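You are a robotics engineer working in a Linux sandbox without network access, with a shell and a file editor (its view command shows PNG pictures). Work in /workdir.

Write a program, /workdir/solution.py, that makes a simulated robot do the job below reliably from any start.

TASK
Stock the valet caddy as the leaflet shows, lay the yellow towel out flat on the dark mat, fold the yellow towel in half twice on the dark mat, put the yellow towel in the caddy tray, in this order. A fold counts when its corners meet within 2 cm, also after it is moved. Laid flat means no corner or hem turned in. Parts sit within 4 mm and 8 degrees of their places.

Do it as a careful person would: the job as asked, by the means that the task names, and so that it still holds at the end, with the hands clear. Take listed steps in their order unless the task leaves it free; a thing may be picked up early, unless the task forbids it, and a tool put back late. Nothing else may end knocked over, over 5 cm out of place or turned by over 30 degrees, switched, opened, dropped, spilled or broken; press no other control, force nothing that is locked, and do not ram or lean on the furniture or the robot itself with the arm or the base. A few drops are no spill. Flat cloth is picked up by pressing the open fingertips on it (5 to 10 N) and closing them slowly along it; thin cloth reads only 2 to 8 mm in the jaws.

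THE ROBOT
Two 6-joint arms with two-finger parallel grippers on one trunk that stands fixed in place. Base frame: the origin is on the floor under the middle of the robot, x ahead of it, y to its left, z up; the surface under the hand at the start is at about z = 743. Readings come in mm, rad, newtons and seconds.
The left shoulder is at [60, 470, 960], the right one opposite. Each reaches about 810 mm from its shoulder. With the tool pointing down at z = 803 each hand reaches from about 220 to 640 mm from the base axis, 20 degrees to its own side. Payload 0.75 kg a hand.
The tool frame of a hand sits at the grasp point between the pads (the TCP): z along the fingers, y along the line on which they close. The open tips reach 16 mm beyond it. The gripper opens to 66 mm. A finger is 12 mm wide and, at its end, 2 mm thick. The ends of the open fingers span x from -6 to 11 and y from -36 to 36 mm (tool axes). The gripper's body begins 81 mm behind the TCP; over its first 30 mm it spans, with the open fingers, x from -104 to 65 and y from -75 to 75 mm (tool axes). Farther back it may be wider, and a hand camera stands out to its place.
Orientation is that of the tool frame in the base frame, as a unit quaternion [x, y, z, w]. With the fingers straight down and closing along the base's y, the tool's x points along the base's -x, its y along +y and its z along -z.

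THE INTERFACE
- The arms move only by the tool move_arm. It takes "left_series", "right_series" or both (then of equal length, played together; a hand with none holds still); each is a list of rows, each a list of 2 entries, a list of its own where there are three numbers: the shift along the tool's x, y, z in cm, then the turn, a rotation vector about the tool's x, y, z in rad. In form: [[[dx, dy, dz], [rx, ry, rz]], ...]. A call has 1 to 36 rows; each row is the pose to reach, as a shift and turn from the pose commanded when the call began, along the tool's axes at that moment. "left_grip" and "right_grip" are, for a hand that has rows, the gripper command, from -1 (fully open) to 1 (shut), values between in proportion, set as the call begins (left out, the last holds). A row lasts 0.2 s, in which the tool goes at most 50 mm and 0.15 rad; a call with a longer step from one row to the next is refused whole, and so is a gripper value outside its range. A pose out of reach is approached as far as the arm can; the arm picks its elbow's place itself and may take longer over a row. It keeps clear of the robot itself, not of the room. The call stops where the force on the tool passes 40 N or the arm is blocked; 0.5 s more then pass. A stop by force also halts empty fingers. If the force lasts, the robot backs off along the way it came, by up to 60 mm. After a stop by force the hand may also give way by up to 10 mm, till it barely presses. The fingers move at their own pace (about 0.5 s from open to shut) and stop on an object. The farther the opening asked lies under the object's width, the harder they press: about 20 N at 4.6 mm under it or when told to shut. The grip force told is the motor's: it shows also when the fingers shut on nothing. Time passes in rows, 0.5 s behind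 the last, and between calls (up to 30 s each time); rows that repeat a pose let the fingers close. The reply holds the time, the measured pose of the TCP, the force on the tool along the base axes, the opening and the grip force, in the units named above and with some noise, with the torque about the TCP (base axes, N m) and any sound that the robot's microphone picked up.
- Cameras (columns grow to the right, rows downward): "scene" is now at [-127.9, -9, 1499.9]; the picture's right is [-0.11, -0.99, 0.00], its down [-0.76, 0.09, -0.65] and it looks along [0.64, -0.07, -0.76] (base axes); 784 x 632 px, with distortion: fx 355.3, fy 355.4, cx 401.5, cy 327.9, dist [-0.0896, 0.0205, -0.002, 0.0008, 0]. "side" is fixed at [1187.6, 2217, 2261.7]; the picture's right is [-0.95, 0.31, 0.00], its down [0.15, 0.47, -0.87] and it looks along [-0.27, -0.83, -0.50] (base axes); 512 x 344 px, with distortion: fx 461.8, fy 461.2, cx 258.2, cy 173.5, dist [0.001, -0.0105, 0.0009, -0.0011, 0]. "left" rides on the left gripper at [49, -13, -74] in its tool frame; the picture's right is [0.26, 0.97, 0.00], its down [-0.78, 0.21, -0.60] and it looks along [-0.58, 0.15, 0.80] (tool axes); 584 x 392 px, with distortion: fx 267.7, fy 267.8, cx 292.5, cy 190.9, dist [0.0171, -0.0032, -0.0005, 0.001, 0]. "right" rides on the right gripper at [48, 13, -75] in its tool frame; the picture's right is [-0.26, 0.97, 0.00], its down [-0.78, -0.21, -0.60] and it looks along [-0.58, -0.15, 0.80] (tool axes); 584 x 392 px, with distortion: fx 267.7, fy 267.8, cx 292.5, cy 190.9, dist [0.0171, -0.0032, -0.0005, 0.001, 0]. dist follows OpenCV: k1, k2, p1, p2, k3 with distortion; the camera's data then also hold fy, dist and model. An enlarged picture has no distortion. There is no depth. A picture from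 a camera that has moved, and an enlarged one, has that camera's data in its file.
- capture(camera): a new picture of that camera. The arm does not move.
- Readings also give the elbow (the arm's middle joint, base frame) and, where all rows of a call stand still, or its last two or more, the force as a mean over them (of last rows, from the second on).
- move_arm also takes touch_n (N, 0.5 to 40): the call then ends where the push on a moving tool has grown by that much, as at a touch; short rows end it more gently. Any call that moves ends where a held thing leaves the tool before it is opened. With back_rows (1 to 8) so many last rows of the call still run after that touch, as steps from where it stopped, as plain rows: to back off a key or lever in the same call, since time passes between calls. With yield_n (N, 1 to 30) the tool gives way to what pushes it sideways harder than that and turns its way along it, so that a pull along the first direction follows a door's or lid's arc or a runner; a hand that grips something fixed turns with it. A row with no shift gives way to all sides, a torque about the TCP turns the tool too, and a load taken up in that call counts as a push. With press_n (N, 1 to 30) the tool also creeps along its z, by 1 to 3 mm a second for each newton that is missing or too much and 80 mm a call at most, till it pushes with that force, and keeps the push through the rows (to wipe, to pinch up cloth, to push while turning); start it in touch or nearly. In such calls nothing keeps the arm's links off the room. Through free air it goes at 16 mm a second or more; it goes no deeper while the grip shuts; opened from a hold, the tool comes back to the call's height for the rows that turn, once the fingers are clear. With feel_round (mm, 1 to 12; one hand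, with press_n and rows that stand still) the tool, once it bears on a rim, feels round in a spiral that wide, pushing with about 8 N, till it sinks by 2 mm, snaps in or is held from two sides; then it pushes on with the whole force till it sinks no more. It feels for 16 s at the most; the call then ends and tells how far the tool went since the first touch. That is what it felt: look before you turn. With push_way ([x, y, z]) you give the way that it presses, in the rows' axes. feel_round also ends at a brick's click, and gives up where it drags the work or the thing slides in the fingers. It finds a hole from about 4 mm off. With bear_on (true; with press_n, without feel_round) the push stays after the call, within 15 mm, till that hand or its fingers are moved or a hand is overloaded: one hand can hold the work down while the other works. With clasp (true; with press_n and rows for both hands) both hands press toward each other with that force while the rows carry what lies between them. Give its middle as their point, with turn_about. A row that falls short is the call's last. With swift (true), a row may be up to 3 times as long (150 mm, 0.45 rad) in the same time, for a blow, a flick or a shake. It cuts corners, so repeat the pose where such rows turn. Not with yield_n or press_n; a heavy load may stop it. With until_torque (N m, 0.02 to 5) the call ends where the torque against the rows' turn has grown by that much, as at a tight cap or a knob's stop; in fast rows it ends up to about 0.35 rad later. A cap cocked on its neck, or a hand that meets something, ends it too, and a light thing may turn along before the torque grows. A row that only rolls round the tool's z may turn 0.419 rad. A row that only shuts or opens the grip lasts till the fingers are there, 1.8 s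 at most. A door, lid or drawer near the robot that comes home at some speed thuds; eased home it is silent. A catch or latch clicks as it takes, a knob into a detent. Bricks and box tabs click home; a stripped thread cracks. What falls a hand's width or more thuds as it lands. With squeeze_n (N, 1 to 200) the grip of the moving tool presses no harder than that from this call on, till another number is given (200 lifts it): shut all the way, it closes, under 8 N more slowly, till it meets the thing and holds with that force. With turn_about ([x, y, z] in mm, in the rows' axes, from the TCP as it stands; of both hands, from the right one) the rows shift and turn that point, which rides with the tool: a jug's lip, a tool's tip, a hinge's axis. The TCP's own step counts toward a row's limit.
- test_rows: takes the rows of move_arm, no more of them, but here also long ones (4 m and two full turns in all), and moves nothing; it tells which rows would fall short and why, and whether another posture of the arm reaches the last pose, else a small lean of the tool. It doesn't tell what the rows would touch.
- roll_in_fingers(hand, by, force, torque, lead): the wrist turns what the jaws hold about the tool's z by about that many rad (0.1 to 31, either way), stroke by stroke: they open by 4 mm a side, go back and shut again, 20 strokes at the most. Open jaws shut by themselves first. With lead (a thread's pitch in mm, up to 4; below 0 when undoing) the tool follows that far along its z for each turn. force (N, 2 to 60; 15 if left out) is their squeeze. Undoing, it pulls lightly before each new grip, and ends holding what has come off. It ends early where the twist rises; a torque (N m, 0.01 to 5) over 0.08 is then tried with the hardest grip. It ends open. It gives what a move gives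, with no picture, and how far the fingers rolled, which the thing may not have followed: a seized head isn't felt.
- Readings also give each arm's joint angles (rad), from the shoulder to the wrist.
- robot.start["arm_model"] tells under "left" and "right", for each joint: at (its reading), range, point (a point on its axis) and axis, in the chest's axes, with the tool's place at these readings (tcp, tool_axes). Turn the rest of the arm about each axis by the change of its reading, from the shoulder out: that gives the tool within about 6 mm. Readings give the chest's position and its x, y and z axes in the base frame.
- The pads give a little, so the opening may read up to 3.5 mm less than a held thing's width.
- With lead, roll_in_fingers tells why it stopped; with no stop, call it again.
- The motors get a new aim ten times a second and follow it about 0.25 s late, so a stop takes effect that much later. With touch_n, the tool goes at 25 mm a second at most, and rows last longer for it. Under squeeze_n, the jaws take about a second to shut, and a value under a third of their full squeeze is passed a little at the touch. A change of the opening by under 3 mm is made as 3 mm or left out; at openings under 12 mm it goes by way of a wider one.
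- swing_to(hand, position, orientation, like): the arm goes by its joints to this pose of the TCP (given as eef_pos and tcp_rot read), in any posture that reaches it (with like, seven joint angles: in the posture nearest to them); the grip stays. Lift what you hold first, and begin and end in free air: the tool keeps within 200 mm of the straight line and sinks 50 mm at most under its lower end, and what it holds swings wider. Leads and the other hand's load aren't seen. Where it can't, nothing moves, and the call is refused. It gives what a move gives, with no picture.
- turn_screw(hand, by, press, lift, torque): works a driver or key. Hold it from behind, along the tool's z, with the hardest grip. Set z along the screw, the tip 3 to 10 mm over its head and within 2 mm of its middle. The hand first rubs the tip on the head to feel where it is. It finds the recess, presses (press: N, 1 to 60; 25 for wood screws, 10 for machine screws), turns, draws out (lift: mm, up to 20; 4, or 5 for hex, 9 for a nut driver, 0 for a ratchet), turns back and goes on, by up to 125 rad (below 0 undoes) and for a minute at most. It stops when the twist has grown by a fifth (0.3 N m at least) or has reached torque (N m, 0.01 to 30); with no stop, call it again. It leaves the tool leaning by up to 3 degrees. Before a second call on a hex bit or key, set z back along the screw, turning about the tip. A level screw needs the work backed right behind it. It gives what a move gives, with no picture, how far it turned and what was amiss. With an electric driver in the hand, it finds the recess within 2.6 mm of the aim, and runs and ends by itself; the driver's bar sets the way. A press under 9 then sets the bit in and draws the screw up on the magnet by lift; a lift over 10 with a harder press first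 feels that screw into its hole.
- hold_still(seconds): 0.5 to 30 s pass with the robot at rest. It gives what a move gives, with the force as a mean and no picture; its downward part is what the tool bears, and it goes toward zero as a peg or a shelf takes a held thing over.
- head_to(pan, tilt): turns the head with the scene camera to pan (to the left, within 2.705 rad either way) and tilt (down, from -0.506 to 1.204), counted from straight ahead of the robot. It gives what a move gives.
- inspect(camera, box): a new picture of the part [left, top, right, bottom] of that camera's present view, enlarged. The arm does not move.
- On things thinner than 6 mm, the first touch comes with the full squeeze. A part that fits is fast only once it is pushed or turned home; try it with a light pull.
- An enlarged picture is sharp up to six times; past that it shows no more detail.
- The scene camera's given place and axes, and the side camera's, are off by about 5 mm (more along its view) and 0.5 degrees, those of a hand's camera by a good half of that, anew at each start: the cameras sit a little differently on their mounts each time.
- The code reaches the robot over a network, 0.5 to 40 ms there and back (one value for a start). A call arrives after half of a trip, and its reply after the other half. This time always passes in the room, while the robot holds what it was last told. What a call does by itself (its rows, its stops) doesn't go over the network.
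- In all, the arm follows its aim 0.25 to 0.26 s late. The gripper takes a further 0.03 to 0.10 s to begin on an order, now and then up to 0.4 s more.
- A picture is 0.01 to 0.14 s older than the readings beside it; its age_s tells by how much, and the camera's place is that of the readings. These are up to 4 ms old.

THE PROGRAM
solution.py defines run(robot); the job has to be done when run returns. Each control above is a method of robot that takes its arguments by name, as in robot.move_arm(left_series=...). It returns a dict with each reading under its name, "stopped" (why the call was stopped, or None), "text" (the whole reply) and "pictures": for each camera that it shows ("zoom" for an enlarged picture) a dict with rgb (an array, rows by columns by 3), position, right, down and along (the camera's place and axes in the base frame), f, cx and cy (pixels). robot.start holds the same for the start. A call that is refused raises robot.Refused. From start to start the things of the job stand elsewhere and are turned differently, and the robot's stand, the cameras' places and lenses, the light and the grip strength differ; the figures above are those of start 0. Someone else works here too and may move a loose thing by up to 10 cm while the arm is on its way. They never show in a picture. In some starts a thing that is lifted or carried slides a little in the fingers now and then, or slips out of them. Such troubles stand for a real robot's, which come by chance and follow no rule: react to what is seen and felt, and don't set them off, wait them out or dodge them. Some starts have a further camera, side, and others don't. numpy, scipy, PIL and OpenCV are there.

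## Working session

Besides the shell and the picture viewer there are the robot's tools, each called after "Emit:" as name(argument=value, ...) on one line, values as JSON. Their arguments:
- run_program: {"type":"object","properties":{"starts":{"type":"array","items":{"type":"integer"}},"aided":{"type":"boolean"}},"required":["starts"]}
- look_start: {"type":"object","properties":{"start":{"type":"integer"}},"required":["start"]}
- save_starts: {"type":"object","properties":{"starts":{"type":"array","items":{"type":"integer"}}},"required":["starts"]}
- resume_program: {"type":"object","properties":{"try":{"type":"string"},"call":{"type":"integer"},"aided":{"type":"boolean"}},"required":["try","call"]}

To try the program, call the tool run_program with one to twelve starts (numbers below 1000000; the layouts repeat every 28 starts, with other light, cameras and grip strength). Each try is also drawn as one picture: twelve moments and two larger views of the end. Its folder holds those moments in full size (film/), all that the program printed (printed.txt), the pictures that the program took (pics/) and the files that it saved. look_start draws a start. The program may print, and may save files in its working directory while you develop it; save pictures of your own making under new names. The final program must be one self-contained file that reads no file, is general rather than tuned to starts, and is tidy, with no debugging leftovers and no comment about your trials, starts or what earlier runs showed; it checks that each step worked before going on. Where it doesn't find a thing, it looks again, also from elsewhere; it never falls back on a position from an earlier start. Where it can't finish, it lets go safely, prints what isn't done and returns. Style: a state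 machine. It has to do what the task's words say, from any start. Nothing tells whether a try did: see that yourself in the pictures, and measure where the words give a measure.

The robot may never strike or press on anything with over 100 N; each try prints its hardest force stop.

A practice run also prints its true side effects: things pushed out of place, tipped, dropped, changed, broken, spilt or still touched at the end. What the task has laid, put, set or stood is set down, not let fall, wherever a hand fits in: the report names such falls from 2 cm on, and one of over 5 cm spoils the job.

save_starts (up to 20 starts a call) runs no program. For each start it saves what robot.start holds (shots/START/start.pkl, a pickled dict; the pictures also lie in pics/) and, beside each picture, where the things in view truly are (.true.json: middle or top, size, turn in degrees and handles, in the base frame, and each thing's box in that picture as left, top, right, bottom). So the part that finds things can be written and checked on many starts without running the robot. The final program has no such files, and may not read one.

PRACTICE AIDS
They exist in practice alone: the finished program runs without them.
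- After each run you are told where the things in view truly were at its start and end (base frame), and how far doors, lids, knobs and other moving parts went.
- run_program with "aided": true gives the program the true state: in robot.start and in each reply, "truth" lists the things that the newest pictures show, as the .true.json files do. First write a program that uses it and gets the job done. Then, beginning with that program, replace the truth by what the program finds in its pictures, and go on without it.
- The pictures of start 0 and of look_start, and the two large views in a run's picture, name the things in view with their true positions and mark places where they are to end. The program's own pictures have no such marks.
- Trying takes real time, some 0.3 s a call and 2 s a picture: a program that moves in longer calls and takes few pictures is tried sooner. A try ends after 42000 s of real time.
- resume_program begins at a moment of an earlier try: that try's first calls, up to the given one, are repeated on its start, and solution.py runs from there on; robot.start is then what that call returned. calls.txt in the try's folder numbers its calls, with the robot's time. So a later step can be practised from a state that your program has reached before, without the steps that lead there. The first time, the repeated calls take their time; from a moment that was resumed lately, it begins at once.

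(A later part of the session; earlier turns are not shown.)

```bash
cd /workdir; cat src/00_head.py src/60_towel.py
```

```text
"""Stocks the valet caddy, then spreads, folds and stows the yellow towel."""
import copy
import itertools
import math
import re
from collections import Counter
from contextlib import suppress
from dataclasses import dataclass, field, replace
from enum import IntEnum, auto

import cv2
import numpy as np
from scipy import ndimage
from scipy.optimize import least_squares, linear_sum_assignment
from scipy.spatial.transform import Rotation

# Lengths are in mm and angles in rad, in the robot's base frame unless noted.
UP = np.array([0.0, 0.0, 1.0])
MAT_Z = 743.0
BENCH_Z = 740.0
MAT_HALF = np.array([200.0, 210.0])
WORK_AREA = np.array([[-235.0, -480.0], [200.0, 548.0]])    # the bench, from the mat's middle
DECK_X, DECK_Z = 170.0, 835.0       # front edge and top of the robot's own deck
TIP = 16.0                          # the fingertips reach this far beyond the TCP
FULL_OPENING = 66.0
TRAVEL_Z = 1010.0                   # a held bottle clears the standing ones


class Trouble(Exception):
    """A step did not work out; the state machine decides what to do about it."""


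# ---------------------------------------------------------------- seeing the towel

SIDE = 314.0
FRINGE = 3.0        # the towel's outline shows this far beyond its hems
WHOLE, HALF = SIDE + 2 * FRINGE, SIDE / 2 + 2 * FRINGE
CLOTH_Z = MAT_Z + 1.5
FAR_LEFT, NEAR_LEFT, NEAR_RIGHT, FAR_RIGHT = range(4)
NEAR_HEM, FAR_HEM = (NEAR_LEFT, NEAR_RIGHT), (FAR_LEFT, FAR_RIGHT)


@dataclass
class Corner:
    """A point of the towel's outline, the ways of its two edges, and how little it looks like
    a single square corner lying flat."""
    point: np.ndarray
    ways: np.ndarray
    flaw: float

    @property
    def inward(self):
        return unit(self.ways.sum(0))


def fit_line(points):
    """A point on the line through some points, and its way from the first to the last."""
    middle = points.mean(0)
    way = np.linalg.svd(points - middle, full_matrices=False)[2][0]
    return middle, way * np.sign(way @ (points[-1] - points[0]))


def crossing(first, second):
    (a, u), (b, v) = first, second
    return a + u * ((b - a) @ across(v)) / (u @ across(v) + 1e-9)


class Outline:
    """The towel from above, pieced together from views, on a grid of 1 mm around a point."""

    def __init__(self, views, around, reach=420):
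        self.views = views
        self.low = np.round(around[:2]) - reach
        grid = at(plan_grid(self.low, self.low + 2 * reach, 1.0), CLOTH_Z)
        total, weights = np.zeros(grid.shape[:2] + (2,)), np.zeros(grid.shape[:2])
        for view in views:
            rays = grid - view.origin
            steep = -unit(rays)[..., 2]
            weight = view.sees(grid) * (steep > 0.6) * (400 * steep / length(rays)) ** 6
            layers = np.dstack([likeness(view.rgb, "yellow"), view.rgb[..., 0] / towel_red(view)])
            total += weight[..., None] * view.sample(layers, grid)
            weights += weight
        yellow, self.shade = np.moveaxis(total / (weights[..., None] + 1e-9), -1, 0)
        self.seen = weights > 0
        labels, count = ndimage.label(grown(shrunk(blurred(yellow, 1.0) > 0.5, 2), 4))
        sizes = np.bincount(labels.ravel(), minlength=2)[1:]
        self.mask = ndimage.binary_fill_holes((labels == sizes.argmax() + 1) & (blurred(yellow, 1.0) > 0.5))
        self.area = float(self.mask.sum())
        self.border = np.zeros((0, 2))
        if self.area > 10 * reach:
            contours = cv2.findContours(self.mask.astype(np.uint8), cv2.RETR_EXTERNAL, cv2.CHAIN_APPROX_NONE)[0]
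            points = ndimage.gaussian_filter1d(max(contours, key=len)[:, 0, ::-1].astype(float), 1.5, axis=0, mode="wrap")
            run = np.r_[0, np.cumsum(length(np.diff(points, axis=0)))]
            self.border = self.low + np.stack([np.interp(np.arange(run[-1]), run, c) for c in points.T], -1)

    def value(self, image, points):
        return pick(image, (np.asarray(points)[..., :2] - self.low)[..., ::-1])

    @property
    def middle(self):
        return self.low + np.argwhere(self.mask).mean(0)

    def box(self):
        """The least rectangle around the outline: its frame, turned least, and its size."""
        middle, size, degrees = cv2.minAreaRect(self.border.astype(np.float32))
        quarters = round(degrees / 90)
        return Frame(np.array(middle), math.radians(degrees - 90 * quarters)), np.roll(size, quarters)

    def quad(self):
        """Where the lines of its four edges meet: far left, near left, near right, far right."""
        frame, size = self.box()
        local, lines = frame.local(self.border) / (size / 2), []
        for axis, sign in ((0, 1), (1, 1), (0, -1), (1, -1)):
            edge = (sign * local[:, axis] > 0.6) & (np.abs(local[:, 1 - axis]) < 0.6)
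            if edge.sum() < 20:
                raise Trouble("the towel has no four edges")
            lines.append(fit_line(self.border[edge][np.argsort(local[edge, 1 - axis])]))
        return np.array([crossing(lines[i], lines[(i + 1) % 4]) for i in range(4)])

    def sides(self):
        """The lengths of its left, near, right and far edge."""
        corners = self.quad()
        return length(np.roll(corners, -1, 0) - corners)

    def raggedness(self, numbers=(0, 1, 2, 3), within=math.inf):
        """How far the outline and the lines of its four edges part at the most, within some
        distance of some of its corners."""
        corners = self.quad()
        ideal = np.linspace(corners, np.roll(corners, 1, 0), 160).reshape(-1, 2)
        gaps = length(ideal[:, None] - self.border)
        near = length(np.vstack([ideal, self.border])[:, None] - corners[list(numbers)]).min(1) < within
        return float(np.r_[gaps.min(1), gaps.min(0)][near].max())

    def flaw(self, first, second):
        """How far the edge between two of its corners is from a whole, straight hem."""
        quad = self.quad()
        return self.raggedness((first, second), SIDE / 2) + abs(length(quad[second] - quad[first]) - WHOLE) / 2

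    def hem(self, first, second):
        """Two of its corners, measured each by itself, and the way from the edge between them inward."""
        quad = self.quad()
        along = unit(quad[second] - quad[first])
        inward = across(along) * np.sign((quad.mean(0) - quad[first]) @ across(along))
        corners = [self.corner_near(quad[first], [inward, along]), self.corner_near(quad[second], [inward, -along])]
        if any(corner is None for corner in corners):
            raise Trouble("a corner of the towel is not to be seen")
        return corners, inward

    def corner(self, number):
        """One of its four corners, and the ways out of it across the edge after and before it."""
        quad = self.quad()
        outward = unit(sum(unit(quad[number] - quad[number - step]) for step in (1, 3)))
        return quad[number], heading(bearing(outward) + np.array([0.25, -0.25]) * math.pi)

    def measures(self, sides, under, over, ragged):
        """Whether it is four-sided, with its sides so little under and over some lengths."""
        try:
            excess = self.sides() - sides
        except Trouble:
            return False
        trace('measures', self.quad().mean(0), self.box()[0].yaw, excess, 'rag', self.raggedness(), 'area', self.area / SIDE ** 2)  # dev
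        return excess.min() > -under and excess.max() < over and self.raggedness() < ragged

    def cut_off(self):
        """The points of the border beyond which nothing was seen."""
        return self.border[self.value(grown(~self.seen, 6), self.border) > 0.5]

    def edge_points(self):
        """The points of the border at which the towel was seen to end."""
        return self.border[self.value(grown(~self.seen, 4), self.border) < 0.5]

    def corner_near(self, guess, ways):
        """The corner near a guess from which two edges run along these ways; None if it is not seen."""
        ways = np.array(ways)
        local = (self.edge_points() - guess) @ ways.T
        local = local[length(local) < 100]
        if len(local) < 30:
            return None
        offsets = local - local[local.sum(1).argmin()]
        edges = [(along > 8) & (along < 45) & (out < along) for out, along in (offsets.T, offsets.T[::-1])]
        if min(edge.sum() for edge in edges) < 6:
            return None
        return guess + [np.median(local[edge, axis]) for axis, edge in enumerate(edges)] @ ways

    def corners(self):
        """The outline's points, the most like a flat corner first."""
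        border = self.border
        before, after = (unit(np.roll(border, k, 0) - border) for k in (22, -22))
        sharp = (before * after).sum(1) - 2 * (self.value(self.mask, border + 8 * unit(before + after)) < 0.5)
        peaks = np.nonzero((sharp == ndimage.maximum_filter1d(sharp, 41, mode="wrap")) & (sharp > -0.7))[0]
        creases = length(np.dstack(np.gradient(blurred(self.shade, 1.5)))) * shrunk(self.mask, 6)
        found = []
        for peak in peaks:
            lines = [fit_line(border[(peak + sign * np.arange(5, 40)) % len(border)]) for sign in (1, -1)]
            ways = np.array([way for _, way in lines])
            point = crossing(*lines)
            blunt = length(point - border[peak])
            if blunt > 25:
                point = border[peak]
            sector = point + np.linspace(0, 45, 23)[:, None, None] * unit(np.linspace(*ways, 15))
            crease = np.percentile(self.value(creases, sector), 95)
            unseen = self.value(grown(~self.seen, 6), sector).max()
            parts = [abs(ways[0] @ ways[1]) / 0.25, max(blunt - 2.5, 0) / 3, crease / 0.012, 9 * unseen]
            found.append(Corner(point, ways, float(length(parts))))
            found[-1].parts = parts  # dev
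        return sorted(found, key=lambda corner: corner.flaw)

    def seam(self):
        """How dark the darkest line across its middle is, such as a layer makes that lies turned back."""
        shade = blurred(self.shade, 1.0)
        lines = 1 - shade / ndimage.grey_closing(shade, 21).clip(0.1)
        return float(np.percentile(self.value(lines, plan_grid(self.middle - 35, self.middle + 35, 1.0)), 96))

    def is_flat(self):
        """Whether the whole towel shows, with no corner or hem turned in."""
        return self.measures(WHOLE, 18, 10, 12.5) and self.area > 1.007 * SIDE ** 2


def towel_red(view):
    """The red of the towel where it is well lit."""
    reds = view.rgb[..., 0][likeness(view.rgb, "yellow") > 0.5]
    return float(np.percentile(reds, 70)) if len(reds) > 50 else 200.0


def glance(rig, arm, target):
    """The towel's outline near a point, as one hand sees it from two sides."""
    views = []
    places = arm.viewpoints(at(target, CLOTH_Z), 330, HOVER_Z + 20)
    for place in [place for place in places if hands_apart(place, rig.other(arm).place) > 40][:2]:
        rig.travel(arm, place, height=HOVER_Z + 40, opening=FULL_OPENING, pause=2)
        views.append(rig.look(arm))
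    keep('scan', views, around=target)  # dev
    outline = Outline(views, target)
    if len(outline.border) == 0:
        raise Trouble("the towel is not where it was laid")
    return outline


def scan(rig, arms, around, distance=430.0):
    """Looks down on the towel near a point till its whole outline has been seen."""
    views, target, used = [], np.array(around[:2], float), Counter()
    for _ in range(6):
        arm = min(arms, key=lambda arm: length(target - arm.shoulder[:2]))
        places = arm.viewpoints(at(target, CLOTH_Z), distance, HOVER_Z + 40)
        if not places:
            break
        if rig.other(arm) in arms:
            rig.rest(rig.other(arm))
        key = tuple(np.round(target / 80))
        rig.travel(arm, places[used[key] % len(places)], height=HOVER_Z + 40, opening=FULL_OPENING, pause=2)
        used[key] += 1
        views.append(rig.look(arm))
        outline = Outline(views, around)
        gaps = outline.cut_off()
        if len(gaps) == 0:
            keep('scan', views, around=around)  # dev
            return outline
        farthest = gaps[length(gaps - outline.middle).argmax()]
        target = gaps[length(gaps - farthest) < 120].mean(0)
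    keep('scan', views, around=around)  # dev
    raise Trouble("the towel is not to be seen whole")
```

```bash
cd /workdir; cat src/20_arm.py
```

```text
# ---------------------------------------------------------------- the arms

class Arm:
    """One arm's kinematics, with its calibrated joint offsets and its joints' friction."""

    JOINTS = [0, 1, 3, 4, 5, 6]
    LAG_RISING = np.array([3.0, 10.0, 8.0, 3.0, 2.0, 4.0]) / 1000
    LAG_FALLING = np.array([-3.0, -25.0, -6.0, -3.0, -9.0, -4.0]) / 1000
    LOWEST = np.array([-2.0, -1.2, 0.55, -1.5, 0.2, -2.9])
    HIGHEST = np.array([2.0, 1.05, 2.7, 1.5, 2.1, 2.9])

    def __init__(self, name, start):
        model, chest = start["arm_model"][name], np.array(start["chest position"])
        self.name = name
        self.side = 1.0 if name == "left" else -1.0
        self.home = np.array(model["at"])[self.JOINTS]
        self.home_axes = unit(np.array(model["axis"])[self.JOINTS])
        self.home_points = np.array(model["point"])[self.JOINTS] + chest
        self.home_tcp = np.array(model["tcp"]) + chest
        self.home_tool = Rotation.from_matrix(np.array(model["tool_axes"]).T).as_matrix()
        self.shoulder = self.home_points[1]
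        self.offsets = np.zeros(6)      # true joint angles less the readings
        self.mount = np.zeros(6)        # the camera's shift and turn on its mount
        self.lag = np.zeros(6)          # commanded joint angles less the readings
        self.gains = np.ones(3)         # the camera's white balance
        self.load = None                # the part that the fingers hold
        self.obstacles = []             # the parts that stand by while it handles the towel
        self.read(start)
        self.eye_point = self.eye(View(start["pictures"][name]))[0]

    def read(self, reply):
        rough = np.array(reply[self.name + "_joint angles"])[self.JOINTS]
        self.told_point = np.array(reply[self.name + "_eef_pos"])
        self.told_axes = Rotation.from_quat(reply[self.name + "_tcp_rot"]).as_matrix()
        self.joints = self.refine(self.told_point, self.told_axes, rough)[0]
        self.width = reply[self.name + "_width"]
        self.force = np.array(reply[self.name + "_contact_force"])

    def forward(self, joints):
        """The TCP, the tool's axes and the Jacobian at these joint angles."""
        turn, shift = np.eye(3), np.zeros(3)
        axes, points = [], []
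        for axis, point, angle in zip(self.home_axes, self.home_points, joints - self.home):
            axes.append(turn @ axis)
            points.append(turn @ point + shift)
            turn = turn @ turned(axis * angle)
            shift = points[-1] - turn @ point
        tcp = turn @ self.home_tcp + shift
        jacobian = np.hstack([np.cross(axes, tcp - np.array(points)), axes]).T
        return tcp, turn @ self.home_tool, jacobian

    def refine(self, point, axes, joints):
        for _ in range(20):
            tcp, tool, jacobian = self.forward(joints)
            error = np.r_[point - tcp, turn_of(axes @ tool.T)]
            if length(error[:3]) < 0.05 and length(error[3:]) < 2e-4:
                return joints, True
            step = np.linalg.lstsq(jacobian, error, rcond=None)[0]
            joints = joints + step * min(1.0, 0.5 / np.abs(step).max())
        return joints, False

    def azimuth(self, point):
        return bearing(point[:2] - self.shoulder[:2])

    def solve(self, place, slack=0.0):
        """The joint readings that truly put the tool at a place; None if it is out of reach."""
        axes = place.axes
        wrist = place.point - length(self.home_tcp - self.home_points[4]) * axes[:, 2]
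        if length(wrist - self.shoulder) > length(np.diff(self.home_points[[1, 2, 4]], axis=0)).sum():
            return None
        azimuth = self.azimuth(wrist)
        seed = np.array([-self.side * azimuth, 0.3, 1.3, 0.0, 1.2, self.side * (place.yaw - azimuth)])
        joints, found = self.refine(place.point, axes, seed)
        joints = joints - self.offsets
        within = np.all(joints > self.LOWEST - slack) and np.all(joints < self.HIGHEST + slack)
        return joints if found and within else None

    def reaches(self, *places):
        return all(self.solve(place) is not None for place in places)

    @property
    def place(self):
        """Where the tool truly is."""
        tcp, axes, _ = self.forward(self.joints + self.offsets)
        lean = unit(axes[:2, 2]) * math.acos(np.clip(-axes[2, 2], -1, 1))
        upright = turned([-lean[1], lean[0], 0.0]) @ axes
        near = self.side * (self.joints[5] + self.joints[3] - self.joints[0])
        return Place(tcp, near + wrap(bearing(-upright[:, 0]) - near), lean)

    def lag_after(self, lag, step):
        """The friction's lag once the joints have been asked to turn by a step."""
        share = np.clip(np.abs(step) / 0.003, 0, 1)
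        falling = self.LAG_FALLING.copy()
        falling[1] *= length(self.told_point[:2] - self.shoulder[:2]) / 330
        return lag + share * (np.where(step > 0, self.LAG_RISING, falling) - lag)

    def camera(self, joints, eye, offsets, mount):
        """The true origin and axes of the hand camera; eye is its told place on the tool."""
        tcp, axes, _ = self.forward(joints + offsets)
        return tcp + axes @ (eye[0] + mount[:3]), axes @ turned(mount[3:]) @ eye[1]

    def eye(self, view):
        return self.told_axes.T @ (view.origin - self.told_point), self.told_axes.T @ view.axes

    def finger_outlines(self):
        """For each finger, points in the tool's axes whose hull encloses it."""
        half = self.width / 2
        shape = np.array([[x, y, z] for z, xs, ys in FINGER_SECTIONS for x in xs for y in ys])
        return [(shape + [0, half, 0]) * [1, side, 1] for side in (1, -1)]

    def leaning(self, point, yaw=None, most=0.7, spare=12.0):
        """The most upright place, leaning away from the shoulder, that reaches a point."""
        way = unit(point[:2] - self.shoulder[:2])
        for angle in np.arange(0.0, most + 0.01, 0.05):
            place = Place(np.array(point, float), bearing(way) if yaw is None else yaw, way * angle)
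            if self.reaches(place.shifted(at(way * spare, spare))):
                return place
        raise Trouble(f"the {self.name} hand does not reach {np.round(point)}")

    def aimed(self, target, distance, yaw, lean):
        """The place from which the camera sees a target just beyond the open fingertips."""
        axes = Place(target, yaw, lean).axes
        return Place(target - axes @ (self.eye_point + distance * SIGHT_LINE), yaw, lean)

    def viewpoints(self, target, distance, lowest):
        """Places from which to look down on a target, the best first and each from another side."""
        azimuth, found = self.azimuth(target), []
        for roll in (0.0, 0.8, -0.8, 1.6, -1.6, 2.4, -2.4):
            for outward in np.arange(0.0, 0.9, 0.1):
                lean = outward * heading(azimuth) - 0.3 * heading(azimuth + roll)
                place = self.aimed(target, distance, azimuth + roll, lean)
                if place.point[2] > lowest and self.reaches(place, self.aimed(target, distance, azimuth + roll, 0.9 * lean)):
                    found.append((outward + 0.05 * abs(place.yaw - self.place.yaw), place))
                    break
        return [place for _, place in sorted(found, key=lambda pair: pair[0])]

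    def within_reach(self, place):
        """A place in free air, leaning further out or in if that is needed to reach it."""
        way = unit(place.point[:2] - self.shoulder[:2])
        for angle in sorted(0.05 * np.arange(-10, 29), key=lambda angle: abs(angle - 0.01)):
            leant = replace(place, lean=place.lean + way * angle)
            if self.reaches(leant, leant.shifted(at(way * 8, 0.0))):
                return leant
        raise Trouble(f"the {self.name} hand does not reach {np.round(place.point)}")


FELL_SHORT = "a hand fell short"
SIGHT_LINE = np.array([-0.32, 0.0, 0.947])      # in the tool's axes
# A finger's cross sections in the tool's axes: z, its extent in x, and in y beyond the pad.
FINGER_SECTIONS = [(17.0, (-5.0, 7.0), (0.0, 3.0)),
                   (-14.0, (-8.0, 15.0), (0.0, 14.0)),
                   (-36.0, (-11.0, 17.0), (0.0, 38.0)),
                   (-70.0, (-16.0, 15.0), (0.0, 36.0))]
# The gripper's body as boxes in the tool's axes: its rail, its motor, its stalk and the camera.
BODY = np.array([[[-25.0, -75.0, -111.0], [42.0, 75.0, -81.0]],
                 [[-28.0, -40.0, -170.0], [28.0, 40.0, -111.0]],
                 [[-104.0, -25.0, -150.0], [-28.0, 25.0, -95.0]],
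                 [[35.0, -25.0, -90.0], [65.0, 25.0, -62.0]]])
BODY_POINTS = np.array([point for box in BODY for point in itertools.product(*np.linspace(*box, 6).T)])


def hands_apart(first, second):
    """The gap between the bodies of two hands at their places."""
    points = np.vstack([a.local(b.world(BODY_POINTS)) for a, b in ((first, second), (second, first))])[:, None]
    return float(length(np.maximum(BODY[:, 0] - points, points - BODY[:, 1]).clip(0)).min())


class Rig:
    """The robot's controls in terms of true places."""

    def __init__(self, robot):
        self.robot, self.time = robot, robot.start["time"]
        self.left, self.right = self.arms = [Arm(name, robot.start) for name in ("left", "right")]

    def other(self, arm):
        return self.right if arm is self.left else self.left

    def _read(self, reply):
        self.time = reply["time"]
        for arm in self.arms:
            arm.read(reply)
        return reply

    def wait(self, seconds):
        self._read(self.robot.hold_still(seconds=seconds))

    @staticmethod
    def _steps(paths, speed):
        """The paths cut into rows, with the same number of rows for each arm."""
        steps = {arm: [] for arm in paths}
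        starts = {arm: arm.place for arm in paths}
        for goals in zip(*paths.values()):
            goals = dict(zip(paths, goals))
            count = max(max(length(goal.point - starts[arm].point),
                            330 * length(turn_of(goal.axes @ starts[arm].axes.T)),
                            330 * abs(goal.yaw - starts[arm].yaw))
                        for arm, goal in goals.items()) / (0.2 * speed)
            count = max(1, math.ceil(count))
            for arm, goal in goals.items():
                steps[arm] += [starts[arm].toward(goal, (i + 1) / count) for i in range(count)]
            starts = goals
        return steps

    def _keep_apart(self, ways):
        now = {arm: arm.place for arm in self.arms}
        least = min(5.0, hands_apart(*now.values()) - 2)
        for places in zip(*ways.values()):
            if hands_apart(*{**now, **dict(zip(ways, places))}.values()) < least:
                raise Trouble("the hands would meet")

    def move(self, paths, speed=200.0, opening=None, pause=0, **options):
        """Takes each arm through its places (mm a second); returns why it stopped, or None."""
        paths = {arm: path if isinstance(path, list) else [path] for arm, path in paths.items()}
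        plans, ways = {}, self._steps(paths, speed)
        self._keep_apart(ways)
        for arm, steps in ways.items():
            plans[arm] = [arm.solve(step, slack=0.1) for step in steps + steps[-1:] * pause]
            if any(joints is None for joints in plans[arm]):
                raise Trouble(f"a way is out of the {arm.name} hand's reach")
        first, count = 0, len(next(iter(plans.values())))
        while first < count:
            call = dict(options)
            lags = {}
            for arm, plan in plans.items():
                call[arm.name + "_series"], lags[arm] = self._rows(arm, plan[first:first + 36])
            stopped = self._call(call, plans, opening)
            for arm, lag in lags.items():
                arm.lag = lag * (0.0 if stopped else 1.0)
            brushed = re.search(r"row (\d+).*left the tool", stopped or "")
            if stopped and (not brushed or any(arm.load for arm in plans)):
                return stopped
            first += max(1, int(brushed[1]) - 1) if brushed else 36     # cloth that slides off is no hindrance
        short = any(length(arm.place.point - path[-1].point) > 25 for arm, path in paths.items())
        return FELL_SHORT if short else None

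    @staticmethod
    def _rows(arm, plan):
        """Rows that lead the joints by their friction's lag, and the lag at their end."""
        origin, axes, _ = arm.forward(arm.joints + arm.lag)
        rows, lag, last = [], arm.lag, arm.joints
        shift, turn = np.zeros(3), np.eye(3)
        for joints in plan:
            lag, last = arm.lag_after(lag, joints - last), joints
            tcp, tool, _ = arm.forward(joints + lag)
            step, swing = axes.T @ (tcp - origin) - shift, turn_of(turn.T @ axes.T @ tool)
            share = 1 / max(1.0, length(step) / 49, length(swing) / 0.147)
            shift, turn = shift + share * step, turn @ turned(share * swing)
            rows.append([(shift / 10).tolist(), turn_of(turn).tolist()])
        return rows, lag

    def _call(self, call, arms, opening):
        if opening is not None:
            for arm in arms:
                call[arm.name + "_grip"] = float(np.clip(1 - 2 * opening / FULL_OPENING, -1, 1))
        try:
            return self._read(self.robot.move_arm(**call))["stopped"]
        except self.robot.Refused as refusal:
            raise Trouble(f"a move was refused: {refusal}") from None

    def allows(self, arm, place):
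        """Whether the robot lets a hand go straight to a place, which may be near its own deck."""
        origin, axes, _ = arm.forward(arm.joints + arm.lag)
        joints = arm.solve(place, slack=0.1)
        if joints is None:
            return False
        tcp, tool, _ = arm.forward(joints)
        row = [(axes.T @ (tcp - origin) / 10).tolist(), turn_of(axes.T @ tool).tolist()]
        return "fall short" not in self.robot.test_rows(**{arm.name + "_series": [row]})["text"]

    def stay(self, arms, rows=1, opening=None, **options):
        """Rows that stand still, to work the fingers or to press."""
        call = {arm.name + "_series": [[[0, 0, 0], [0, 0, 0]]] * rows for arm in arms}
        return self._call({**call, **options}, arms, opening)

    def press(self, shifts, force, rows, opening=None, **options):
        """Presses hands down while each slides by its shift in all but the last two rows."""
        call, shares = {"press_n": force}, np.minimum(np.arange(1, rows + 1) / (rows - 2), 1.0)
        for arm, shift in shifts.items():
            step = at(shift, 0.0) @ arm.told_axes
            call[arm.name + "_series"] = [[(share * step / 10).tolist(), [0, 0, 0]] for share in shares]
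        call["push_way"] = unit(sum(-UP @ arm.told_axes for arm in shifts)).tolist()
        return self._call({**call, **options}, list(shifts), opening)

    def go(self, paths, **options):
        """A move that has to reach its end."""
        stopped = self.move(paths, **options)
        if stopped == FELL_SHORT:       # as after pressing, which leaves the command deep under the hand
            stopped = self.move({arm: path[-1] if isinstance(path, list) else path for arm, path in paths.items()}, **options)
        if stopped:
            raise Trouble(f"a move ended early: {stopped}")

    def settle(self, arm, goal, spot=np.zeros(3), within=1.0, tries=3):
        """Corrects sideways until a spot that rides with the tool stands where the goal has it."""
        for _ in range(tries):
            here = arm.place
            miss = (goal.world(spot) - here.world(spot))[:2]
            trace('  settle', miss, here.point[2] - goal.point[2], length(here.lean - goal.lean) * 1000)  # dev
            if length(miss) < within:
                return
            self.go({arm: here.shifted(at(0.8 * miss, -0.7))}, pause=3)

    def travel(self, arm, goal, height=TRAVEL_Z, **options):
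        """Goes up, over and down to a place."""
        here = arm.place
        path = [goal]
        if goal.point[2] < height - 5:
            path.insert(0, arm.within_reach(goal.at_height(height)))
        if here.point[2] < height - 15:
            path.insert(0, arm.within_reach(here.at_height(height)))
        self.go({arm: path}, **options)

    def step_clear(self, arm):
        """Takes a hand a step away from the other, in the best way that is free."""
        there = self.other(arm).place
        steps = [arm.place.shifted(at(90 * way, 25.0)) for way in heading(arm.side * np.linspace(0, math.pi, 7))]
        for step in sorted(steps, key=lambda step: -hands_apart(step, there)):
            with suppress(Trouble):
                if clearance(arm.within_reach(step), arm.width, arm.obstacles) > 5:
                    return self.go({arm: arm.within_reach(step)})

    def rest(self, arm):
        """Draws a hand back to its own side, out of the other's way."""
        goal = Place(at(arm.shoulder[:2] + [270.0, 0.0], TRAVEL_Z + 40), 0.0)
        if hands_apart(arm.place.at_height(self.other(arm).place.point[2]), self.other(arm).place) < 60:
            self.step_clear(arm)
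        if length(arm.place.point - goal.point) > 60:
            self.travel(arm, goal)

    def _true_view(self, arm, picture):
        view = View(picture)
        view.rgb = cv2.transform(view.rgb, np.diag(arm.gains))
        view.joints, view.eye = arm.joints, arm.eye(view)
        view.origin, view.axes = arm.camera(arm.joints, view.eye, arm.offsets, arm.mount)
        return view.behind([arm.place.world(outline) for outline in arm.finger_outlines()])

    def look(self, arm):
        return self._true_view(arm, self.robot.capture(camera=arm.name)["pictures"][arm.name])

    def enlarge(self, arm, view, points, margin=0.0):
        """An enlarged picture of the part of a present view that holds the points."""
        pixels = view.project(points).reshape(-1, 2)
        low = np.clip(pixels.min(0) - margin, 0, view.size - 12)
        high = np.clip(pixels.max(0) + margin, low + 10, view.size - 1)
        reply = self.robot.inspect(camera=arm.name, box=[int(v) for v in (*low, *high)])
        return self._true_view(arm, reply["pictures"]["zoom"])
```

```bash
cd /workdir; ls -d src_* | tr '\n' ' '; ls exp dev notes* 2>/dev/null | tr '\n' ' '; echo; grep -il "pitch" src_*/[79]0*.py exp/x*.py 2>/dev/null | tr '\n' ' '; echo; grep -h -i "pitch" src_*/[79]0*.py exp/x*.py | sort | uniq -c | sort -rn | cut -c1-220 | head -20
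```

```text
src_044 src_046 src_047 src_048 src_081 src_089 src_094 src_110 src_113 src_114 src_117 src_129 dev: __pycache__ align.py b.sh build.py common.py delta_job.py.txt design.py dr.py dry.py dry2.py dry3.py e.py edit.py explib.py f1.py fe.py fing.py fitcal.py fl.py fric.py g1.py g2.py hooks.py l.sh lag.py lag2.py layouts.pkl lib.py mkres.py mock.py plot.py r.sh rim.py show.py simm.py sl.py sq.py stiff.py t.py t1.py t_black.py t_black2.py t_cal.py t_hover.py t_kit.py t_seat.py tl.py tm.py uv.py v1.py v2.py v3.py v4.py v5.py v6.py vclose.py vheap.py vheld.py vhover.py vj.py vk.py vmix.py vout.py vp.py vq.py vs.py wd.py x.sh  exp: base.py c1.py c2.py cl.py cm.py e1.py e2.py e2b.py e3.py e4.py e5.py full.py p1.py res.py s1.py s2.py s3.py s4.py s5.py s6.py s7.py s8.py stock.py t1.py t2.py tw.py x.py x1.py x10.py x2.py x3.py x4.py x5.py x6.py x7.py x8.py x9.py x_105.py x_old.py 
```

```bash
cd /workdir; cat dev/hooks.py; cat exp/full.py; cat exp/x7.py; cat dev/x.sh dev/r.sh dev/b.sh
```

```text
# ---- development hooks
import pickle as _pickle, time as _time, os as _os, traceback as _tb
class Dev:
    cur=None; first=0
    def __init__(s,robot):
        s._r=robot; s.start=robot.start; s.Refused=robot.Refused; s.n=0; s.t=robot.start.get('time',0); s.t0=_time.time()
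        s.f=open('log.txt','w'); s.T={}; s.calls=open('calls.pkl','wb'); Dev.cur=s; s._note('start',{},robot.start); s.k=0; s.pics=[]
        _os.makedirs('dbg',exist_ok=True)
    def _note(s,name,kw,r):
        for t in r.get('truth') or []: s.T[t['name']]=t
        s.t=r.get('time',s.t)
        _pickle.dump((s.n,name,kw,{k:v for k,v in r.items() if k!='pictures'}),s.calls); s.calls.flush()
    def __getattr__(s,name):
        def call(**kw):
            s.n+=1; r=getattr(s._r,name)(**kw); s._note(name,kw,r)
            extra=[l for l in r['text'].split('\n') if any(w in l for w in ('stopped','reach','sound','heard','left the','slip','thud','click')) and 'as much as was asked' not in l]
            if extra and name!='test_rows': trace('   !',name,' | '.join(extra)[:260])
            return r
        return call
def _fmt(a):
    if isinstance(a,np.ndarray): return str(np.round(a.astype(float),1 if np.abs(a).max(initial=0)>5 else 2).tolist()).replace(' ','')
    if isinstance(a,(float,np.floating)): return '%.2f'%a
    if isinstance(a,(list,tuple)): return '['+','.join(_fmt(x) for x in a)+']'
    return str(a)
def trace(*a):
    s=Dev.cur; print(f'[{s.n+Dev.first} {s.t:.0f}s {_time.time()-s.t0:.0f}r]',*[_fmt(x) for x in a],file=s.f,flush=True)
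def keep(tag,obj=None,**kw):
    """saves views (as png + pickle) or other objects"""
    s=Dev.cur; s.k+=1; base=f'dbg/{s.k:03d}_{tag}'
    def pack(o):
        if isinstance(o,View):
            d=dict(o.__dict__); d['rgb']=cv2.imencode('.png',o.rgb)[1]; d['free']=cv2.imencode('.png',o.free.astype(np.uint8))[1]
            return ('View',{k:v for k,v in d.items() if k in('rgb','free','origin','axes','lens','distortion','size','joints','eye')})
        if isinstance(o,(Frame,Place)): return (type(o).__name__,dict(o.__dict__))
        if isinstance(o,Arm): return o.name
        if isinstance(o,(list,tuple)): return [pack(x) for x in o]
        if isinstance(o,dict): return {pack(k):pack(x) for k,x in o.items()}
        return o
    _pickle.dump(dict(obj=pack(obj),truth=dict(s.T),n=s.n,**pack(kw)),open(base+'.pkl','wb'))
def refresh_truth():
    s=Dev.cur; s.capture(camera='scene'); return s.T
def snap(tag,c,h):
    """scene zoom for my own eyes"""
    s=Dev.cur; v=View(s.start['pictures']['scene']) if 'scene' in s.start['pictures'] else getattr(s,'_sv',None) if '_sv' in s.__dict__ else None
    if v is None: v=s._sv=View(s.capture(camera='scene')['pictures']['scene'])
    P=np.array([[c[0]+a*h[0],c[1]+b*h[1],c[2]+e*h[2]] for a in (-1,1) for b in (-1,1) for e in (-1,1)])
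    uv=v.project(P); lo=np.maximum(uv.min(0),0); hi=np.minimum(uv.max(0),[783,631])
    z=View(s.inspect(camera='scene',box=[int(lo[0]),int(lo[1]),int(hi[0]),int(hi[1])])['pictures']['zoom']); keep(tag,z); return z
def guarded(fn):
    def run(robot):
        d=Dev(robot)
        try: fn(d)
        except Exception: trace('CRASH',_tb.format_exc()[-900:]); print('CRASH',_tb.format_exc()[-200:])
        trace('end')
    return run
def report(part):
    if not Dev.cur.T: return
    T=refresh_truth(); t=T['valet caddy']; F=Frame(np.array(t['centre'][:2]),math.radians(t['yaw']))
    trace('RESULT',part.colour,F.local(T[part.name]['centre']),T[part.name]['centre'][2],T[part.name]['tilt'],t['centre'])
def towel(tag=''):
    T=refresh_truth(); t=T['yellow towel']; c=np.array(t['own_corners'])
    trace('TOWEL',tag,c,'open',t['lies_open'],'top',t['top_z'],{k:v for k,v in t.items() if k not in('name','centre','corners','top_z','own_corners','lies_open','box')})
    return c
def save_job(job,name='job'):
    rig=job.rig
    d=dict(start={k:v for k,v in Dev.cur.start.items() if k!='pictures'},arms=[dict(offsets=a.offsets,mount=a.mount,lag=a.lag,gains=a.gains) for a in rig.arms],
           mat=(job.mat.origin,job.mat.yaw),caddy=(job.caddy.origin,job.caddy.yaw) if job.caddy else None,n=Dev.cur.n,first=Dev.first)
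    _pickle.dump(d,open(name+'.pkl','wb')); trace('SAVED',name)
def scene(mat,tag,z=800.,h=(260,330,80)): return snap(tag,at(mat.origin+[0,40],z),h)
def jaws(rig,arm,tag='jaws'):
    if not Dev.jaws: return
    u,w=(292+(35 if arm.name=='left' else -35)*0,150)
    z=rig._true_view(arm,Dev.cur.inspect(camera=arm.name,box=[u-110,w-100,u+110,w+120])['pictures']['zoom']); keep(tag,z)
Dev.jaws=True
def fold_dist(c):
    d=length(c[:,None]-c[None]); return np.round(d[np.triu_indices(4,1)])
def closeup(rig,arm,p,tag='close',half=45):
    try:
        pl=arm.viewpoints(p,260,HOVER_Z-20)[0]; rig.travel(arm,pl,height=HOVER_Z,opening=FULL_OPENING,pause=2)
    except (Trouble,IndexError) as t: trace('no closeup',t); return
    v=rig.look(arm); P=np.array(p)+half*np.array([[1,1,0],[1,-1,0],[-1,1,0],[-1,-1,0],[0,0,.6]]); keep(tag,rig.enlarge(arm,v,P),p=p)
def sweep_truth(outwards):
    T=refresh_truth()
    if not T: return ''
    d=Dev.before[:,:2]-Dev.before[:,:2].mean(0); L=np.array(T['yellow towel']['own_corners'])[[int((d@w).argmax()) for w in ([1,-1],[-1,-1],[-1,1],[1,1])]]
    tip=Dev.rig.right.place.tip
    return ' '.join('L%d(%s,z%d)'%(i+1,','.join('%d'%round(v) for v in outwards@(p-tip)[:2]),round(p[2]-MAT_Z)) for i,p in enumerate(L) if length(p-tip)<150)
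_rig_init=Rig.__init__
def _rig_new(s,r): _rig_init(s,r); Dev.rig=s
Rig.__init__=_rig_new
LAY={0: (0, [484, -532], 0.47), 1: (0, [439, -522], 0.7), 2: (0, [498, -536], -0.02), 3: (0, [388, -419], -1.68), 4: (0, [420, -564], -0.82), 5: (0, [531, -583], -0.54), 6: (0, [467, -399], -1.2), 7: (0, [491, -479], -1.45), 8: (0, [418, -484], 0.28), 9: (0, [474, -373], -0.98), 10: (0, [502, -479], -2.95), 11: (0, [420, -424], 0.03), 12: (0, [402, -473], -0.68), 13: (0, [350, -482], 0.1), 14: (0, [414, -460], -1.27), 15: (0, [440, -464], 1.19), 16: (0, [397, -395], 0.12), 17: (0, [453, -480], -1.75), 18: (0, [405, -509], 0.28), 19: (0, [394, -407], 1.54), 20: (0, [442, -457], -1.68), 21: (0, [417, -451], -1.52), 22: (0, [368, -381], 1.68), 23: (0, [476, -385], 0.35), 24: (0, [471, -518], -1.26), 25: (0, [513, -365], -0.21), 26: (0, [473, -358], 2.88), 27: (0, [501, -549], 0.45)}
def LAYOUT(job): return min(LAY, key=lambda n: length(job.caddy.origin - LAY[n][1]) + 100 * abs(wrap(job.caddy.yaw - LAY[n][2])))
def VARIANT(job): return LAYOUT(job)
BUDGET = 4200
def watch(job, state):
    if _time.time() - Dev.cur.t0 > BUDGET - {State.DRAW_OUT:900,State.SPREAD:500,State.FOLD_ONCE:300,State.FOLD_AGAIN:300}.get(state,0) and state < State.STOW: raise Over
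    trace('==', state.name)
    if job.caddy: save_job(job)
def blame(t): trace('TROUBLE' if isinstance(t, Trouble) else 'CRASH', t if isinstance(t, Trouble) else _tb.format_exc()[-700:].replace('\n', ' '))
_ct = Job.check_tray
def check_tray(job):
    _ct(job); trace('== DONE'); snap('done', at(job.left_at, 760.), (130, 130, 20)); return State.FIND_TOWEL
Job.check_tray = check_tray
_run = run
def main(robot):
    Dev.jaws = False
    with suppress(Over): _run(robot)
run=guarded(main)
Job.shot=lambda j: snap('p',at(j.left_at,760.),(170,170,20))
def main(robot):
    job,rig,L,R=begin(robot); st=State.MATCH_ONCE; Dev.before=np.array([[589.0,127.0,747.0],[577.0,-190.0,746.0],[274.0,-181.0,744.0],[273.0,135.0,744.0]]); trace('TOWEL before',Dev.before); job.layered=True
    while st not in (State.DONE,State.DRAW_OUT,State.SPREAD):
        trace('==',st.name); save_job(job); st=getattr(job,st.name.lower())(); job.shot()
run=guarded(main)
#!/bin/bash
# x.sh RUN CALL exp : builds a resumed experiment
cd /workdir/dev; python3 mkres.py $1:$2; cd ..; dev/b.sh res x $3; date
#!/bin/bash
cd /workdir; date +%T; dev/l.sh "${1:-TOWEL|ERR|FOLD}|CRASH|Trouble|Error" | sed 's/\.00\?\b//g' | cut -d' ' -f3- | cut -c1-170; cd dev; python3 vk.py ${2:-p} 4
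#!/bin/bash
# b.sh exp1 exp2 ... : concatenates experiments and builds
cd /workdir; rm -f /tmp/exp.py; for f in "$@"; do cat exp/$f.py >> /tmp/exp.py; done; python3 dev/build.py /tmp/exp.py
```

```bash
cd /workdir; cat dev/vk.py dev/vj.py dev/uv.py exp/x.py; cat dev/mkres.py; grep -h -E "lean|dip" src_081/90*.py src_094/90*.py src_110/90*.py exp/x[1-6].py exp/x_*.py exp/t[12].py exp/c[12].py | sort | uniq | cut -c1-200 | head -40
```

```text
"""vk.py [tags] [cols] : the newest run's kept pictures"""
from lib import *
import glob
r=sorted(glob.glob('/workdir/runs/*'))[-1]; r=runs(int(os.path.basename(r)[:3]))[0]
tags=(sys.argv[1] if len(sys.argv)>1 else 'jaws,p,peer').split(',')
ks=sorted([k for t in tags for k in kept(r,t)],key=lambda k:k['n'])
grid([k['obj'].rgb for k in ks],int(sys.argv[2]) if len(sys.argv)>2 else min(4,len(ks)),'/workdir/view/a.png',size=(440,340))
"""vj.py RUN cols size STATE start[:nth] ... : jaws pictures of a state"""
from lib import *
n,cols,sz=map(int,sys.argv[1:4]); st=sys.argv[4]; ims=[];lab=[]
for a in sys.argv[5:]:
    s,_,i=a.partition(':'); r=f'/workdir/runs/{n:03d}_start{s}'
    M=[(int(l[1:].split()[0]),l.split('== ')[1].strip()) for l in open(r+'/log.txt') if '] == ' in l]+[(1e9,'')]
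    a0,a1=[(M[j][0],M[j+1][0]) for j in range(len(M)-1) if M[j][1]==st][int(i or 0)]
    for k in kept(r,'jaws'):
        if a0<=k['n']<=a1: ims.append(k['obj'].rgb); lab.append(f"{s} {k['n']}")
grid(ims,cols,'/workdir/view/a.png',size=(sz,sz),labels=lab)
"""uv.py RUN [starts]: corner offsets per step. u toward the open long side, v toward the open end (outward positive)"""
import sys,re,glob,numpy as np,math,os
run=sys.argv[1]; starts=sys.argv[2:] or sorted((d.split('start')[1] for d in glob.glob(f'/workdir/runs/{run}_start*')),key=int)
f=lambda d:'(%d,%d,%d)'%tuple(np.round(d))
TAGS=os.environ.get('TAGS','turned,swept,matched,rough,smoothed,fold2,held3,tray,tidied').split(',')
for s in starts:
    order=None; out=[]; laid=None; frame=0; last=''
    for l in open(f'/workdir/runs/{run}_start{s}/log.txt'):
        if 'LAID' in l: laid=float(l.split()[-2])
        if 'FRAME' in l: frame=float(l.split()[-1])
        if 'TROUBLE' in l and order is not None: out.append('!'+l.split('TROUBLE')[1].strip()[-25:])
        if 'VARIANT' in l: out.append('<'+l.split('VARIANT')[1].strip()+'>')
        if '== FIND_TOWEL' in l: order=None
        m=re.search(r'TOWEL (\S+) (\[\[.*?\]\])',l)
        if not m: continue
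        c=np.array(eval(m[2])); tag=m[1]
        if tag=='before':
            d=c[:,:2]-c[:,:2].mean(0); order=[int((d@w).argmax()) for w in ([1,-1],[-1,-1],[-1,1],[1,1])]; out.append('\n'+s+'@'+l[1:].split()[0]); laid=None; frame=0
        if order is None or tag not in TAGS: continue
        L=c[order]
        if tag in('matched','swept') and last in('matched','swept') and out[-1][0]!='<': out.pop()
        last=tag
        if tag in('fold1','turned','swept','matched','held'):
            v=(L[0]-L[3])[:2]; v/=np.linalg.norm(v); u=np.array([v[1],-v[0]]); R=np.array([[*u,0],[*v,0],[0,0,1]])
            out.append(f'{tag} {f(R@(L[1]-L[0]))}{f(R@(L[2]-L[3])*[1,-1,1])}')
        else:
            a=laid if laid is not None and tag in('in','tray','tidied','hang4') else frame
            R=np.array([[math.sin(a),-math.cos(a),0],[math.cos(a),math.sin(a),0],[0,0,1]])
            out.append(('\n   ' if tag in('rough','held3') else '')+f'{tag} '+''.join(f(R@(p-L[1])) for p in L[[0,2,3]])+'=%d'%np.linalg.norm(L[:,None]-L,axis=-1).max())
    if out: print(' '.join(out).lstrip('\n'))
def begin(robot):
    job=resumed(robot,Job); T=refresh_truth()
    job.layout={p:job.caddy.local(T[p.name]['centre']) for p in PARTS}; job.seated=list(PARTS)
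    for a in job.rig.arms: a.obstacles=job.standing()
    job.left_at=np.array(T['yellow towel']['centre'][:2]); job.towel=True; job.cycle=0; Dev.jaws=False
    return job,job.rig,*job.rig.arms
def VARIANT(job): return 0
def top_view(job,tag='end',h=180):
    job.rig.go({a:a.within_reach(Place(at([300,330*a.side],950.),a.place.yaw)) for a in job.rig.arms})
    c=towel(tag); trace('FOLD',fold_dist(c)); T=Dev.cur.T['yellow towel']; snap('p',at(np.array(T['centre']),750.),(h,h,10))
def examine(*a): pass
"""mkres.py run:call ... -> exp/res.py, the calibration that resumed experiments need"""
from lib import *
import base64
out=[]
for a in sys.argv[1:]:
    run,call=a.split(':'); r='/workdir/runs/'+run; d=pickle.load(open(r+'/job.pkl','rb'))
    off=d.get('first',0)
    rep=[c[3] for c in calls(r) if c[0]+off<=int(call) and 'left_eef_pos' in c[3]][-1]
    st={k:d['start'][k] for k in ('arm_model','chest position')}
    out.append(dict(key=np.r_[rep['left_eef_pos'],rep['right_eef_pos']],start=st,arms=d['arms'],mat=d['mat'],caddy=d['caddy'],call=int(call),name=a))
open('/workdir/exp/res.py','w').write('''
import base64 as _b
_RES=_pickle.loads(_b.b64decode(%r))
def resumed(robot,cls):
    s=robot.start; d=min(_RES,key=lambda d:length(d['key']-np.r_[s['left_eef_pos'],s['right_eef_pos']]))
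    robot.start={**s,**d['start'],'pictures':{n:robot.capture(camera=n)['pictures'][n] for n in ('left','right')}}
    job=cls(robot); Dev.first=d['call']; job.resume_name=d['name']; trace('RESUMED',d['name'])
    for a,c in zip(job.rig.arms,d['arms']): a.offsets,a.mount,a.gains=c['offsets'],c['mount'],c['gains']
    job.mat=Frame(*d['mat']); job.caddy=Frame(*d['caddy']); save_job(job)
    return job
'''%base64.b64encode(pickle.dumps(out)))
                    strain = length(place.lean) + 2 * abs(heading(place.yaw) @ inward) + 0.1 * abs(turn)
        places[arm]=pinch_place(arm,c+FRINGE*(inward+along)+(flap+opening/2)*d+inset*n,d,CLOTH_Z-.5*(flap<0),-arm.side*(math.pi/2-angle),dip=.033*(flap<0))
        press_turn(rig,arm,1.1*(half[k-1]-half[k])*inward,(dips[k]-dips[k-1])*inward,4,widths[k],squeeze_n=squeeze)
        that one. The right hand leans by the tilt to make room for the left."""
        towel('held'); trace('ERR held', *offsets.values(), slide, [arm.width for arm in rig.arms], [arm.place.lean for arm in rig.arms])  # dev
        towel('laid4'); trace('ERR', *[arm.place.lean for arm in rig.arms])  # dev
        towel('placed'); trace('ERR tips', *[arm.place.tip - goal for arm, goal in goals.items()], *[arm.place.lean for arm in goals], [arm.width for arm in goals]); [jaws(rig, arm) for arm in goals] 
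        towel('placed'); trace('ERR tips', *[arm.place.tip for arm in tracks], *[arm.place.lean for arm in tracks], [arm.width for arm in tracks]); [jaws(rig, arm) for arm in tracks]  # dev
        trace('ERR tips',*tips(arm,inward),arm.width,arm.place.lean); jaws(rig,arm)
    dips=[min(math.asin(min(thick/(w+2),1)),most) for w in widths]; half=[w/2*math.cos(d) for w,d in zip(widths,dips)]
    end=L.leaning(at([max(mat.origin[0]-130,260),mat.origin[1]-110],790.),yaw=L.place.yaw,most=0.9)
    lead(rig,both([up+s*(np.array([x0,yc,top])-up) for s in sh],[t0+s*turn for s in sh]),{arm:pl[arm].yaw+turn for arm in pl},pause=4,leans=lean)
    lead(rig,both([up],[t0]),leans={arm:pl[arm].lean for arm in pl}); scene(mat,'p_up',900.,(200,300,160))
    lead(rig,both(tr,[math.pi/2]*3),speed=110,leans=lean); towel('laid2'); trace(L.place.tip,R.place.tip)
    lead(rig,{arm:pts},speed=110,pause=2); trace('ERR tip',arm.place.tip-at(goal,0.),arm.place.lean); see('placed'); jaws(rig,arm)
    lean={arm:np.array([0,-0.15*arm.side]) for arm in pl}
    off,q,n,ps=max(opts,key=lambda x:x[0]); p=min(ps,key=lambda z:abs(z.yaw-0.8)); trace('tip',tip,'second',q,n,off,p.lean)
    place=pinch_place(R,held,across(outward),MAT_Z+1,bearing(outward)); trace('ERR place',place.yaw,place.lean)
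    place=pinch_place(arm, middle, inward, MAT_Z + layers * LAYER / 2, yaw, tilt, held - middle, dip=step / (grasp + 6))
    place=pinch_place(arm,held-half[0]*inward,inward,MAT_Z+thick/2,yaw,tilt,half[0]*inward,dip=dips[0]); trace('ERR place',place.yaw,place.lean)
    rig.go({L:top},speed=150,pause=2); towel('up'); trace(L.width,L.place.tip,L.place.lean)
    step=at(shift,0.)@arm.told_axes/10; turn=np.array([lean[1],-lean[0],0.])@arm.told_axes
    top=L.leaning(at([mat.origin[0]+40,mat.origin[1]+300],1215.),yaw=L.place.yaw,most=1.4)
    top=L.leaning(at([mat.origin[0]-20,mat.origin[1]+200],1215.),yaw=L.place.yaw,most=1.4)
    trace('place',place.yaw,place.lean)
    trace('spread',a,b,turn,[(q.yaw,q.lean) for q in pl.values()])
def press_turn(rig,arm,shift,lean,rows,opening,force=PRESS,**kw):
```

```bash
cd /workdir; grep -n -A42 "== FOLD_AGAIN" runs/129_start337/log.txt | grep -v -E "  (down|pressed|smooth)" | cut -c1-230 | head -50; cat src/10_geometry.py | sed -n 1,110p
```

```text
382:[515 826s 1374r] == FOLD_AGAIN
383-[515 826s 1374r] SAVED job
389-[524 848s 1399r]   pinched [310.6,-152.6,745.0] 7.30
390-[525 849s 1403r]   scooped [307.6,-156.0] [4.3,1.21] 6.50
391-[525 849s 1403r] ERR scooped right 6.50
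397-[532 860s 1435r]   pinched [304.4,-39.2,747.7] 2.50
398-[533 861s 1438r]   scooped [309.1,-39.2] [-1.39,0.62] 2.50
399-[533 861s 1438r] ERR scooped left 2.50
400-[534 861s 1439r] TOWEL held [[309.0,-177.0,753.0],[592.0,-183.0,744.0],[593.0,-182.0,745.0],[302.0,-179.0,760.0]] open 0.47 top 776.00 {}
401-[534 861s 1439r] ERR held [33.7,23.1] [33.6,-21.3] [2.50,6.50]
402-[536 864s 1453r] TOWEL pulled [[237.0,-175.0,911.0],[443.0,-194.0,744.0],[442.0,-192.0,746.0],[231.0,-177.0,919.0]] open 0.35 top 931.00 {}
403-[538 867s 1465r] ERR lower [452.9,-177.8] [445.3,-188.0]
404-[542 872s 1497r] TOWEL placed [[407.0,-190.0,758.0],[442.0,-194.0,744.0],[442.0,-193.0,746.0],[402.0,-192.0,766.0]] open 0.25 top 779.00 {}
405-[542 872s 1497r] ERR tips [-1.37,-1.33,2.04] [1.9,-1.5,5.8]
406-[545 877s 1514r] == MATCH_AGAIN
407-[545 877s 1514r] SAVED job
408-[550 885s 1522r] measures [369.0,-107.4] -0.07 [-1.19,1.88,-1.25,-1.2] rag 4.29 area 0.27
409-[550 885s 1522r] FRAME -0.07
410-[551 885s 1523r] TOWEL rough [[423.0,-192.0,763.0],[442.0,-194.0,744.0],[441.0,-194.0,746.0],[439.0,-197.0,759.0]] open 0.26 top 763.00 {}
411-[551 885s 1523r] FOLD rough [27.0,25.0,17.0,2.0,16.0,13.0]
422-[565 911s 1590r] TOWEL smoothed [[439.0,-200.0,759.0],[442.0,-194.0,744.0],[441.0,-196.0,745.0],[445.0,-202.0,754.0]] open 0.26 top 762.00 {}
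# ---------------------------------------------------------------- geometry

def turned(vector):
    """The rotation matrix of a rotation vector."""
    return cv2.Rodrigues(np.asarray(vector, float))[0]


def turn_of(matrix):
    """The rotation vector of a rotation matrix."""
    return Rotation.from_matrix(matrix).as_rotvec()


def length(vector):
    return np.linalg.norm(vector, axis=-1)


def unit(vector):
    vector = np.asarray(vector, float)
    return vector / (length(vector)[..., None] + 1e-9)


def wrap(angle):
    return (angle + math.pi) % (2 * math.pi) - math.pi


def bearing(vector):
    return math.atan2(vector[1], vector[0])


def heading(angle):
    return np.stack([np.cos(angle), np.sin(angle)], -1)


def across(vector):
    """A plane vector turned a quarter turn to the left."""
    vector = np.asarray(vector, float)
    return np.stack([-vector[..., 1], vector[..., 0]], -1)


def at(xy, z):
    """Plane points raised to the height z."""
    xy = np.asarray(xy, float)[..., :2]
    return np.concatenate([xy, np.broadcast_to(z, xy.shape[:-1])[..., None]], -1)


@dataclass
class Frame:
    """A position and heading on the bench."""
    origin: np.ndarray
    yaw: float

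    def world(self, local):
        local = np.asarray(local, float)
        x = heading(self.yaw)
        return self.origin + local[..., :1] * x + local[..., 1:2] * across(x)

    def local(self, world):
        x = heading(self.yaw)
        offset = np.asarray(world, float)[..., :2] - self.origin
        return np.stack([offset @ x, offset @ across(x)], -1)


@dataclass
class Place:
    """A tool pose: the TCP, the heading the hand camera looks in when the fingers point
    down, and the lean of the fingers from the vertical (direction times angle)."""
    point: np.ndarray
    yaw: float
    lean: np.ndarray = field(default_factory=lambda: np.zeros(2))

    @property
    def axes(self):
        tilt = turned([self.lean[1], -self.lean[0], 0.0])
        return tilt @ turned(self.yaw * UP) @ np.diag([-1.0, 1.0, -1.0])

    @property
    def tip(self):
        return self.point + TIP * self.axes[:, 2]

    @property
    def tilt(self):
        return float(self.lean @ heading(self.yaw))

    def world(self, local):
        return self.point + np.asarray(local, float) @ self.axes.T

    def local(self, world):
        return (np.asarray(world, float) - self.point) @ self.axes

    def shifted(self, shift):
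        return replace(self, point=self.point + shift)

    def at_height(self, z):
        return replace(self, point=at(self.point, z))

    def with_tip(self, tip):
        return self.shifted(tip - self.tip)

    def toward(self, other, share):
        return Place(self.point + share * (other.point - self.point),
                     self.yaw + share * (other.yaw - self.yaw),
                     self.lean + share * (other.lean - self.lean))


class View:
    """A picture with the place and lens of the camera that took it."""

    def __init__(self, picture):
        self.rgb = np.ascontiguousarray(picture["rgb"])
        self.origin = np.array(picture["position"], float)
```

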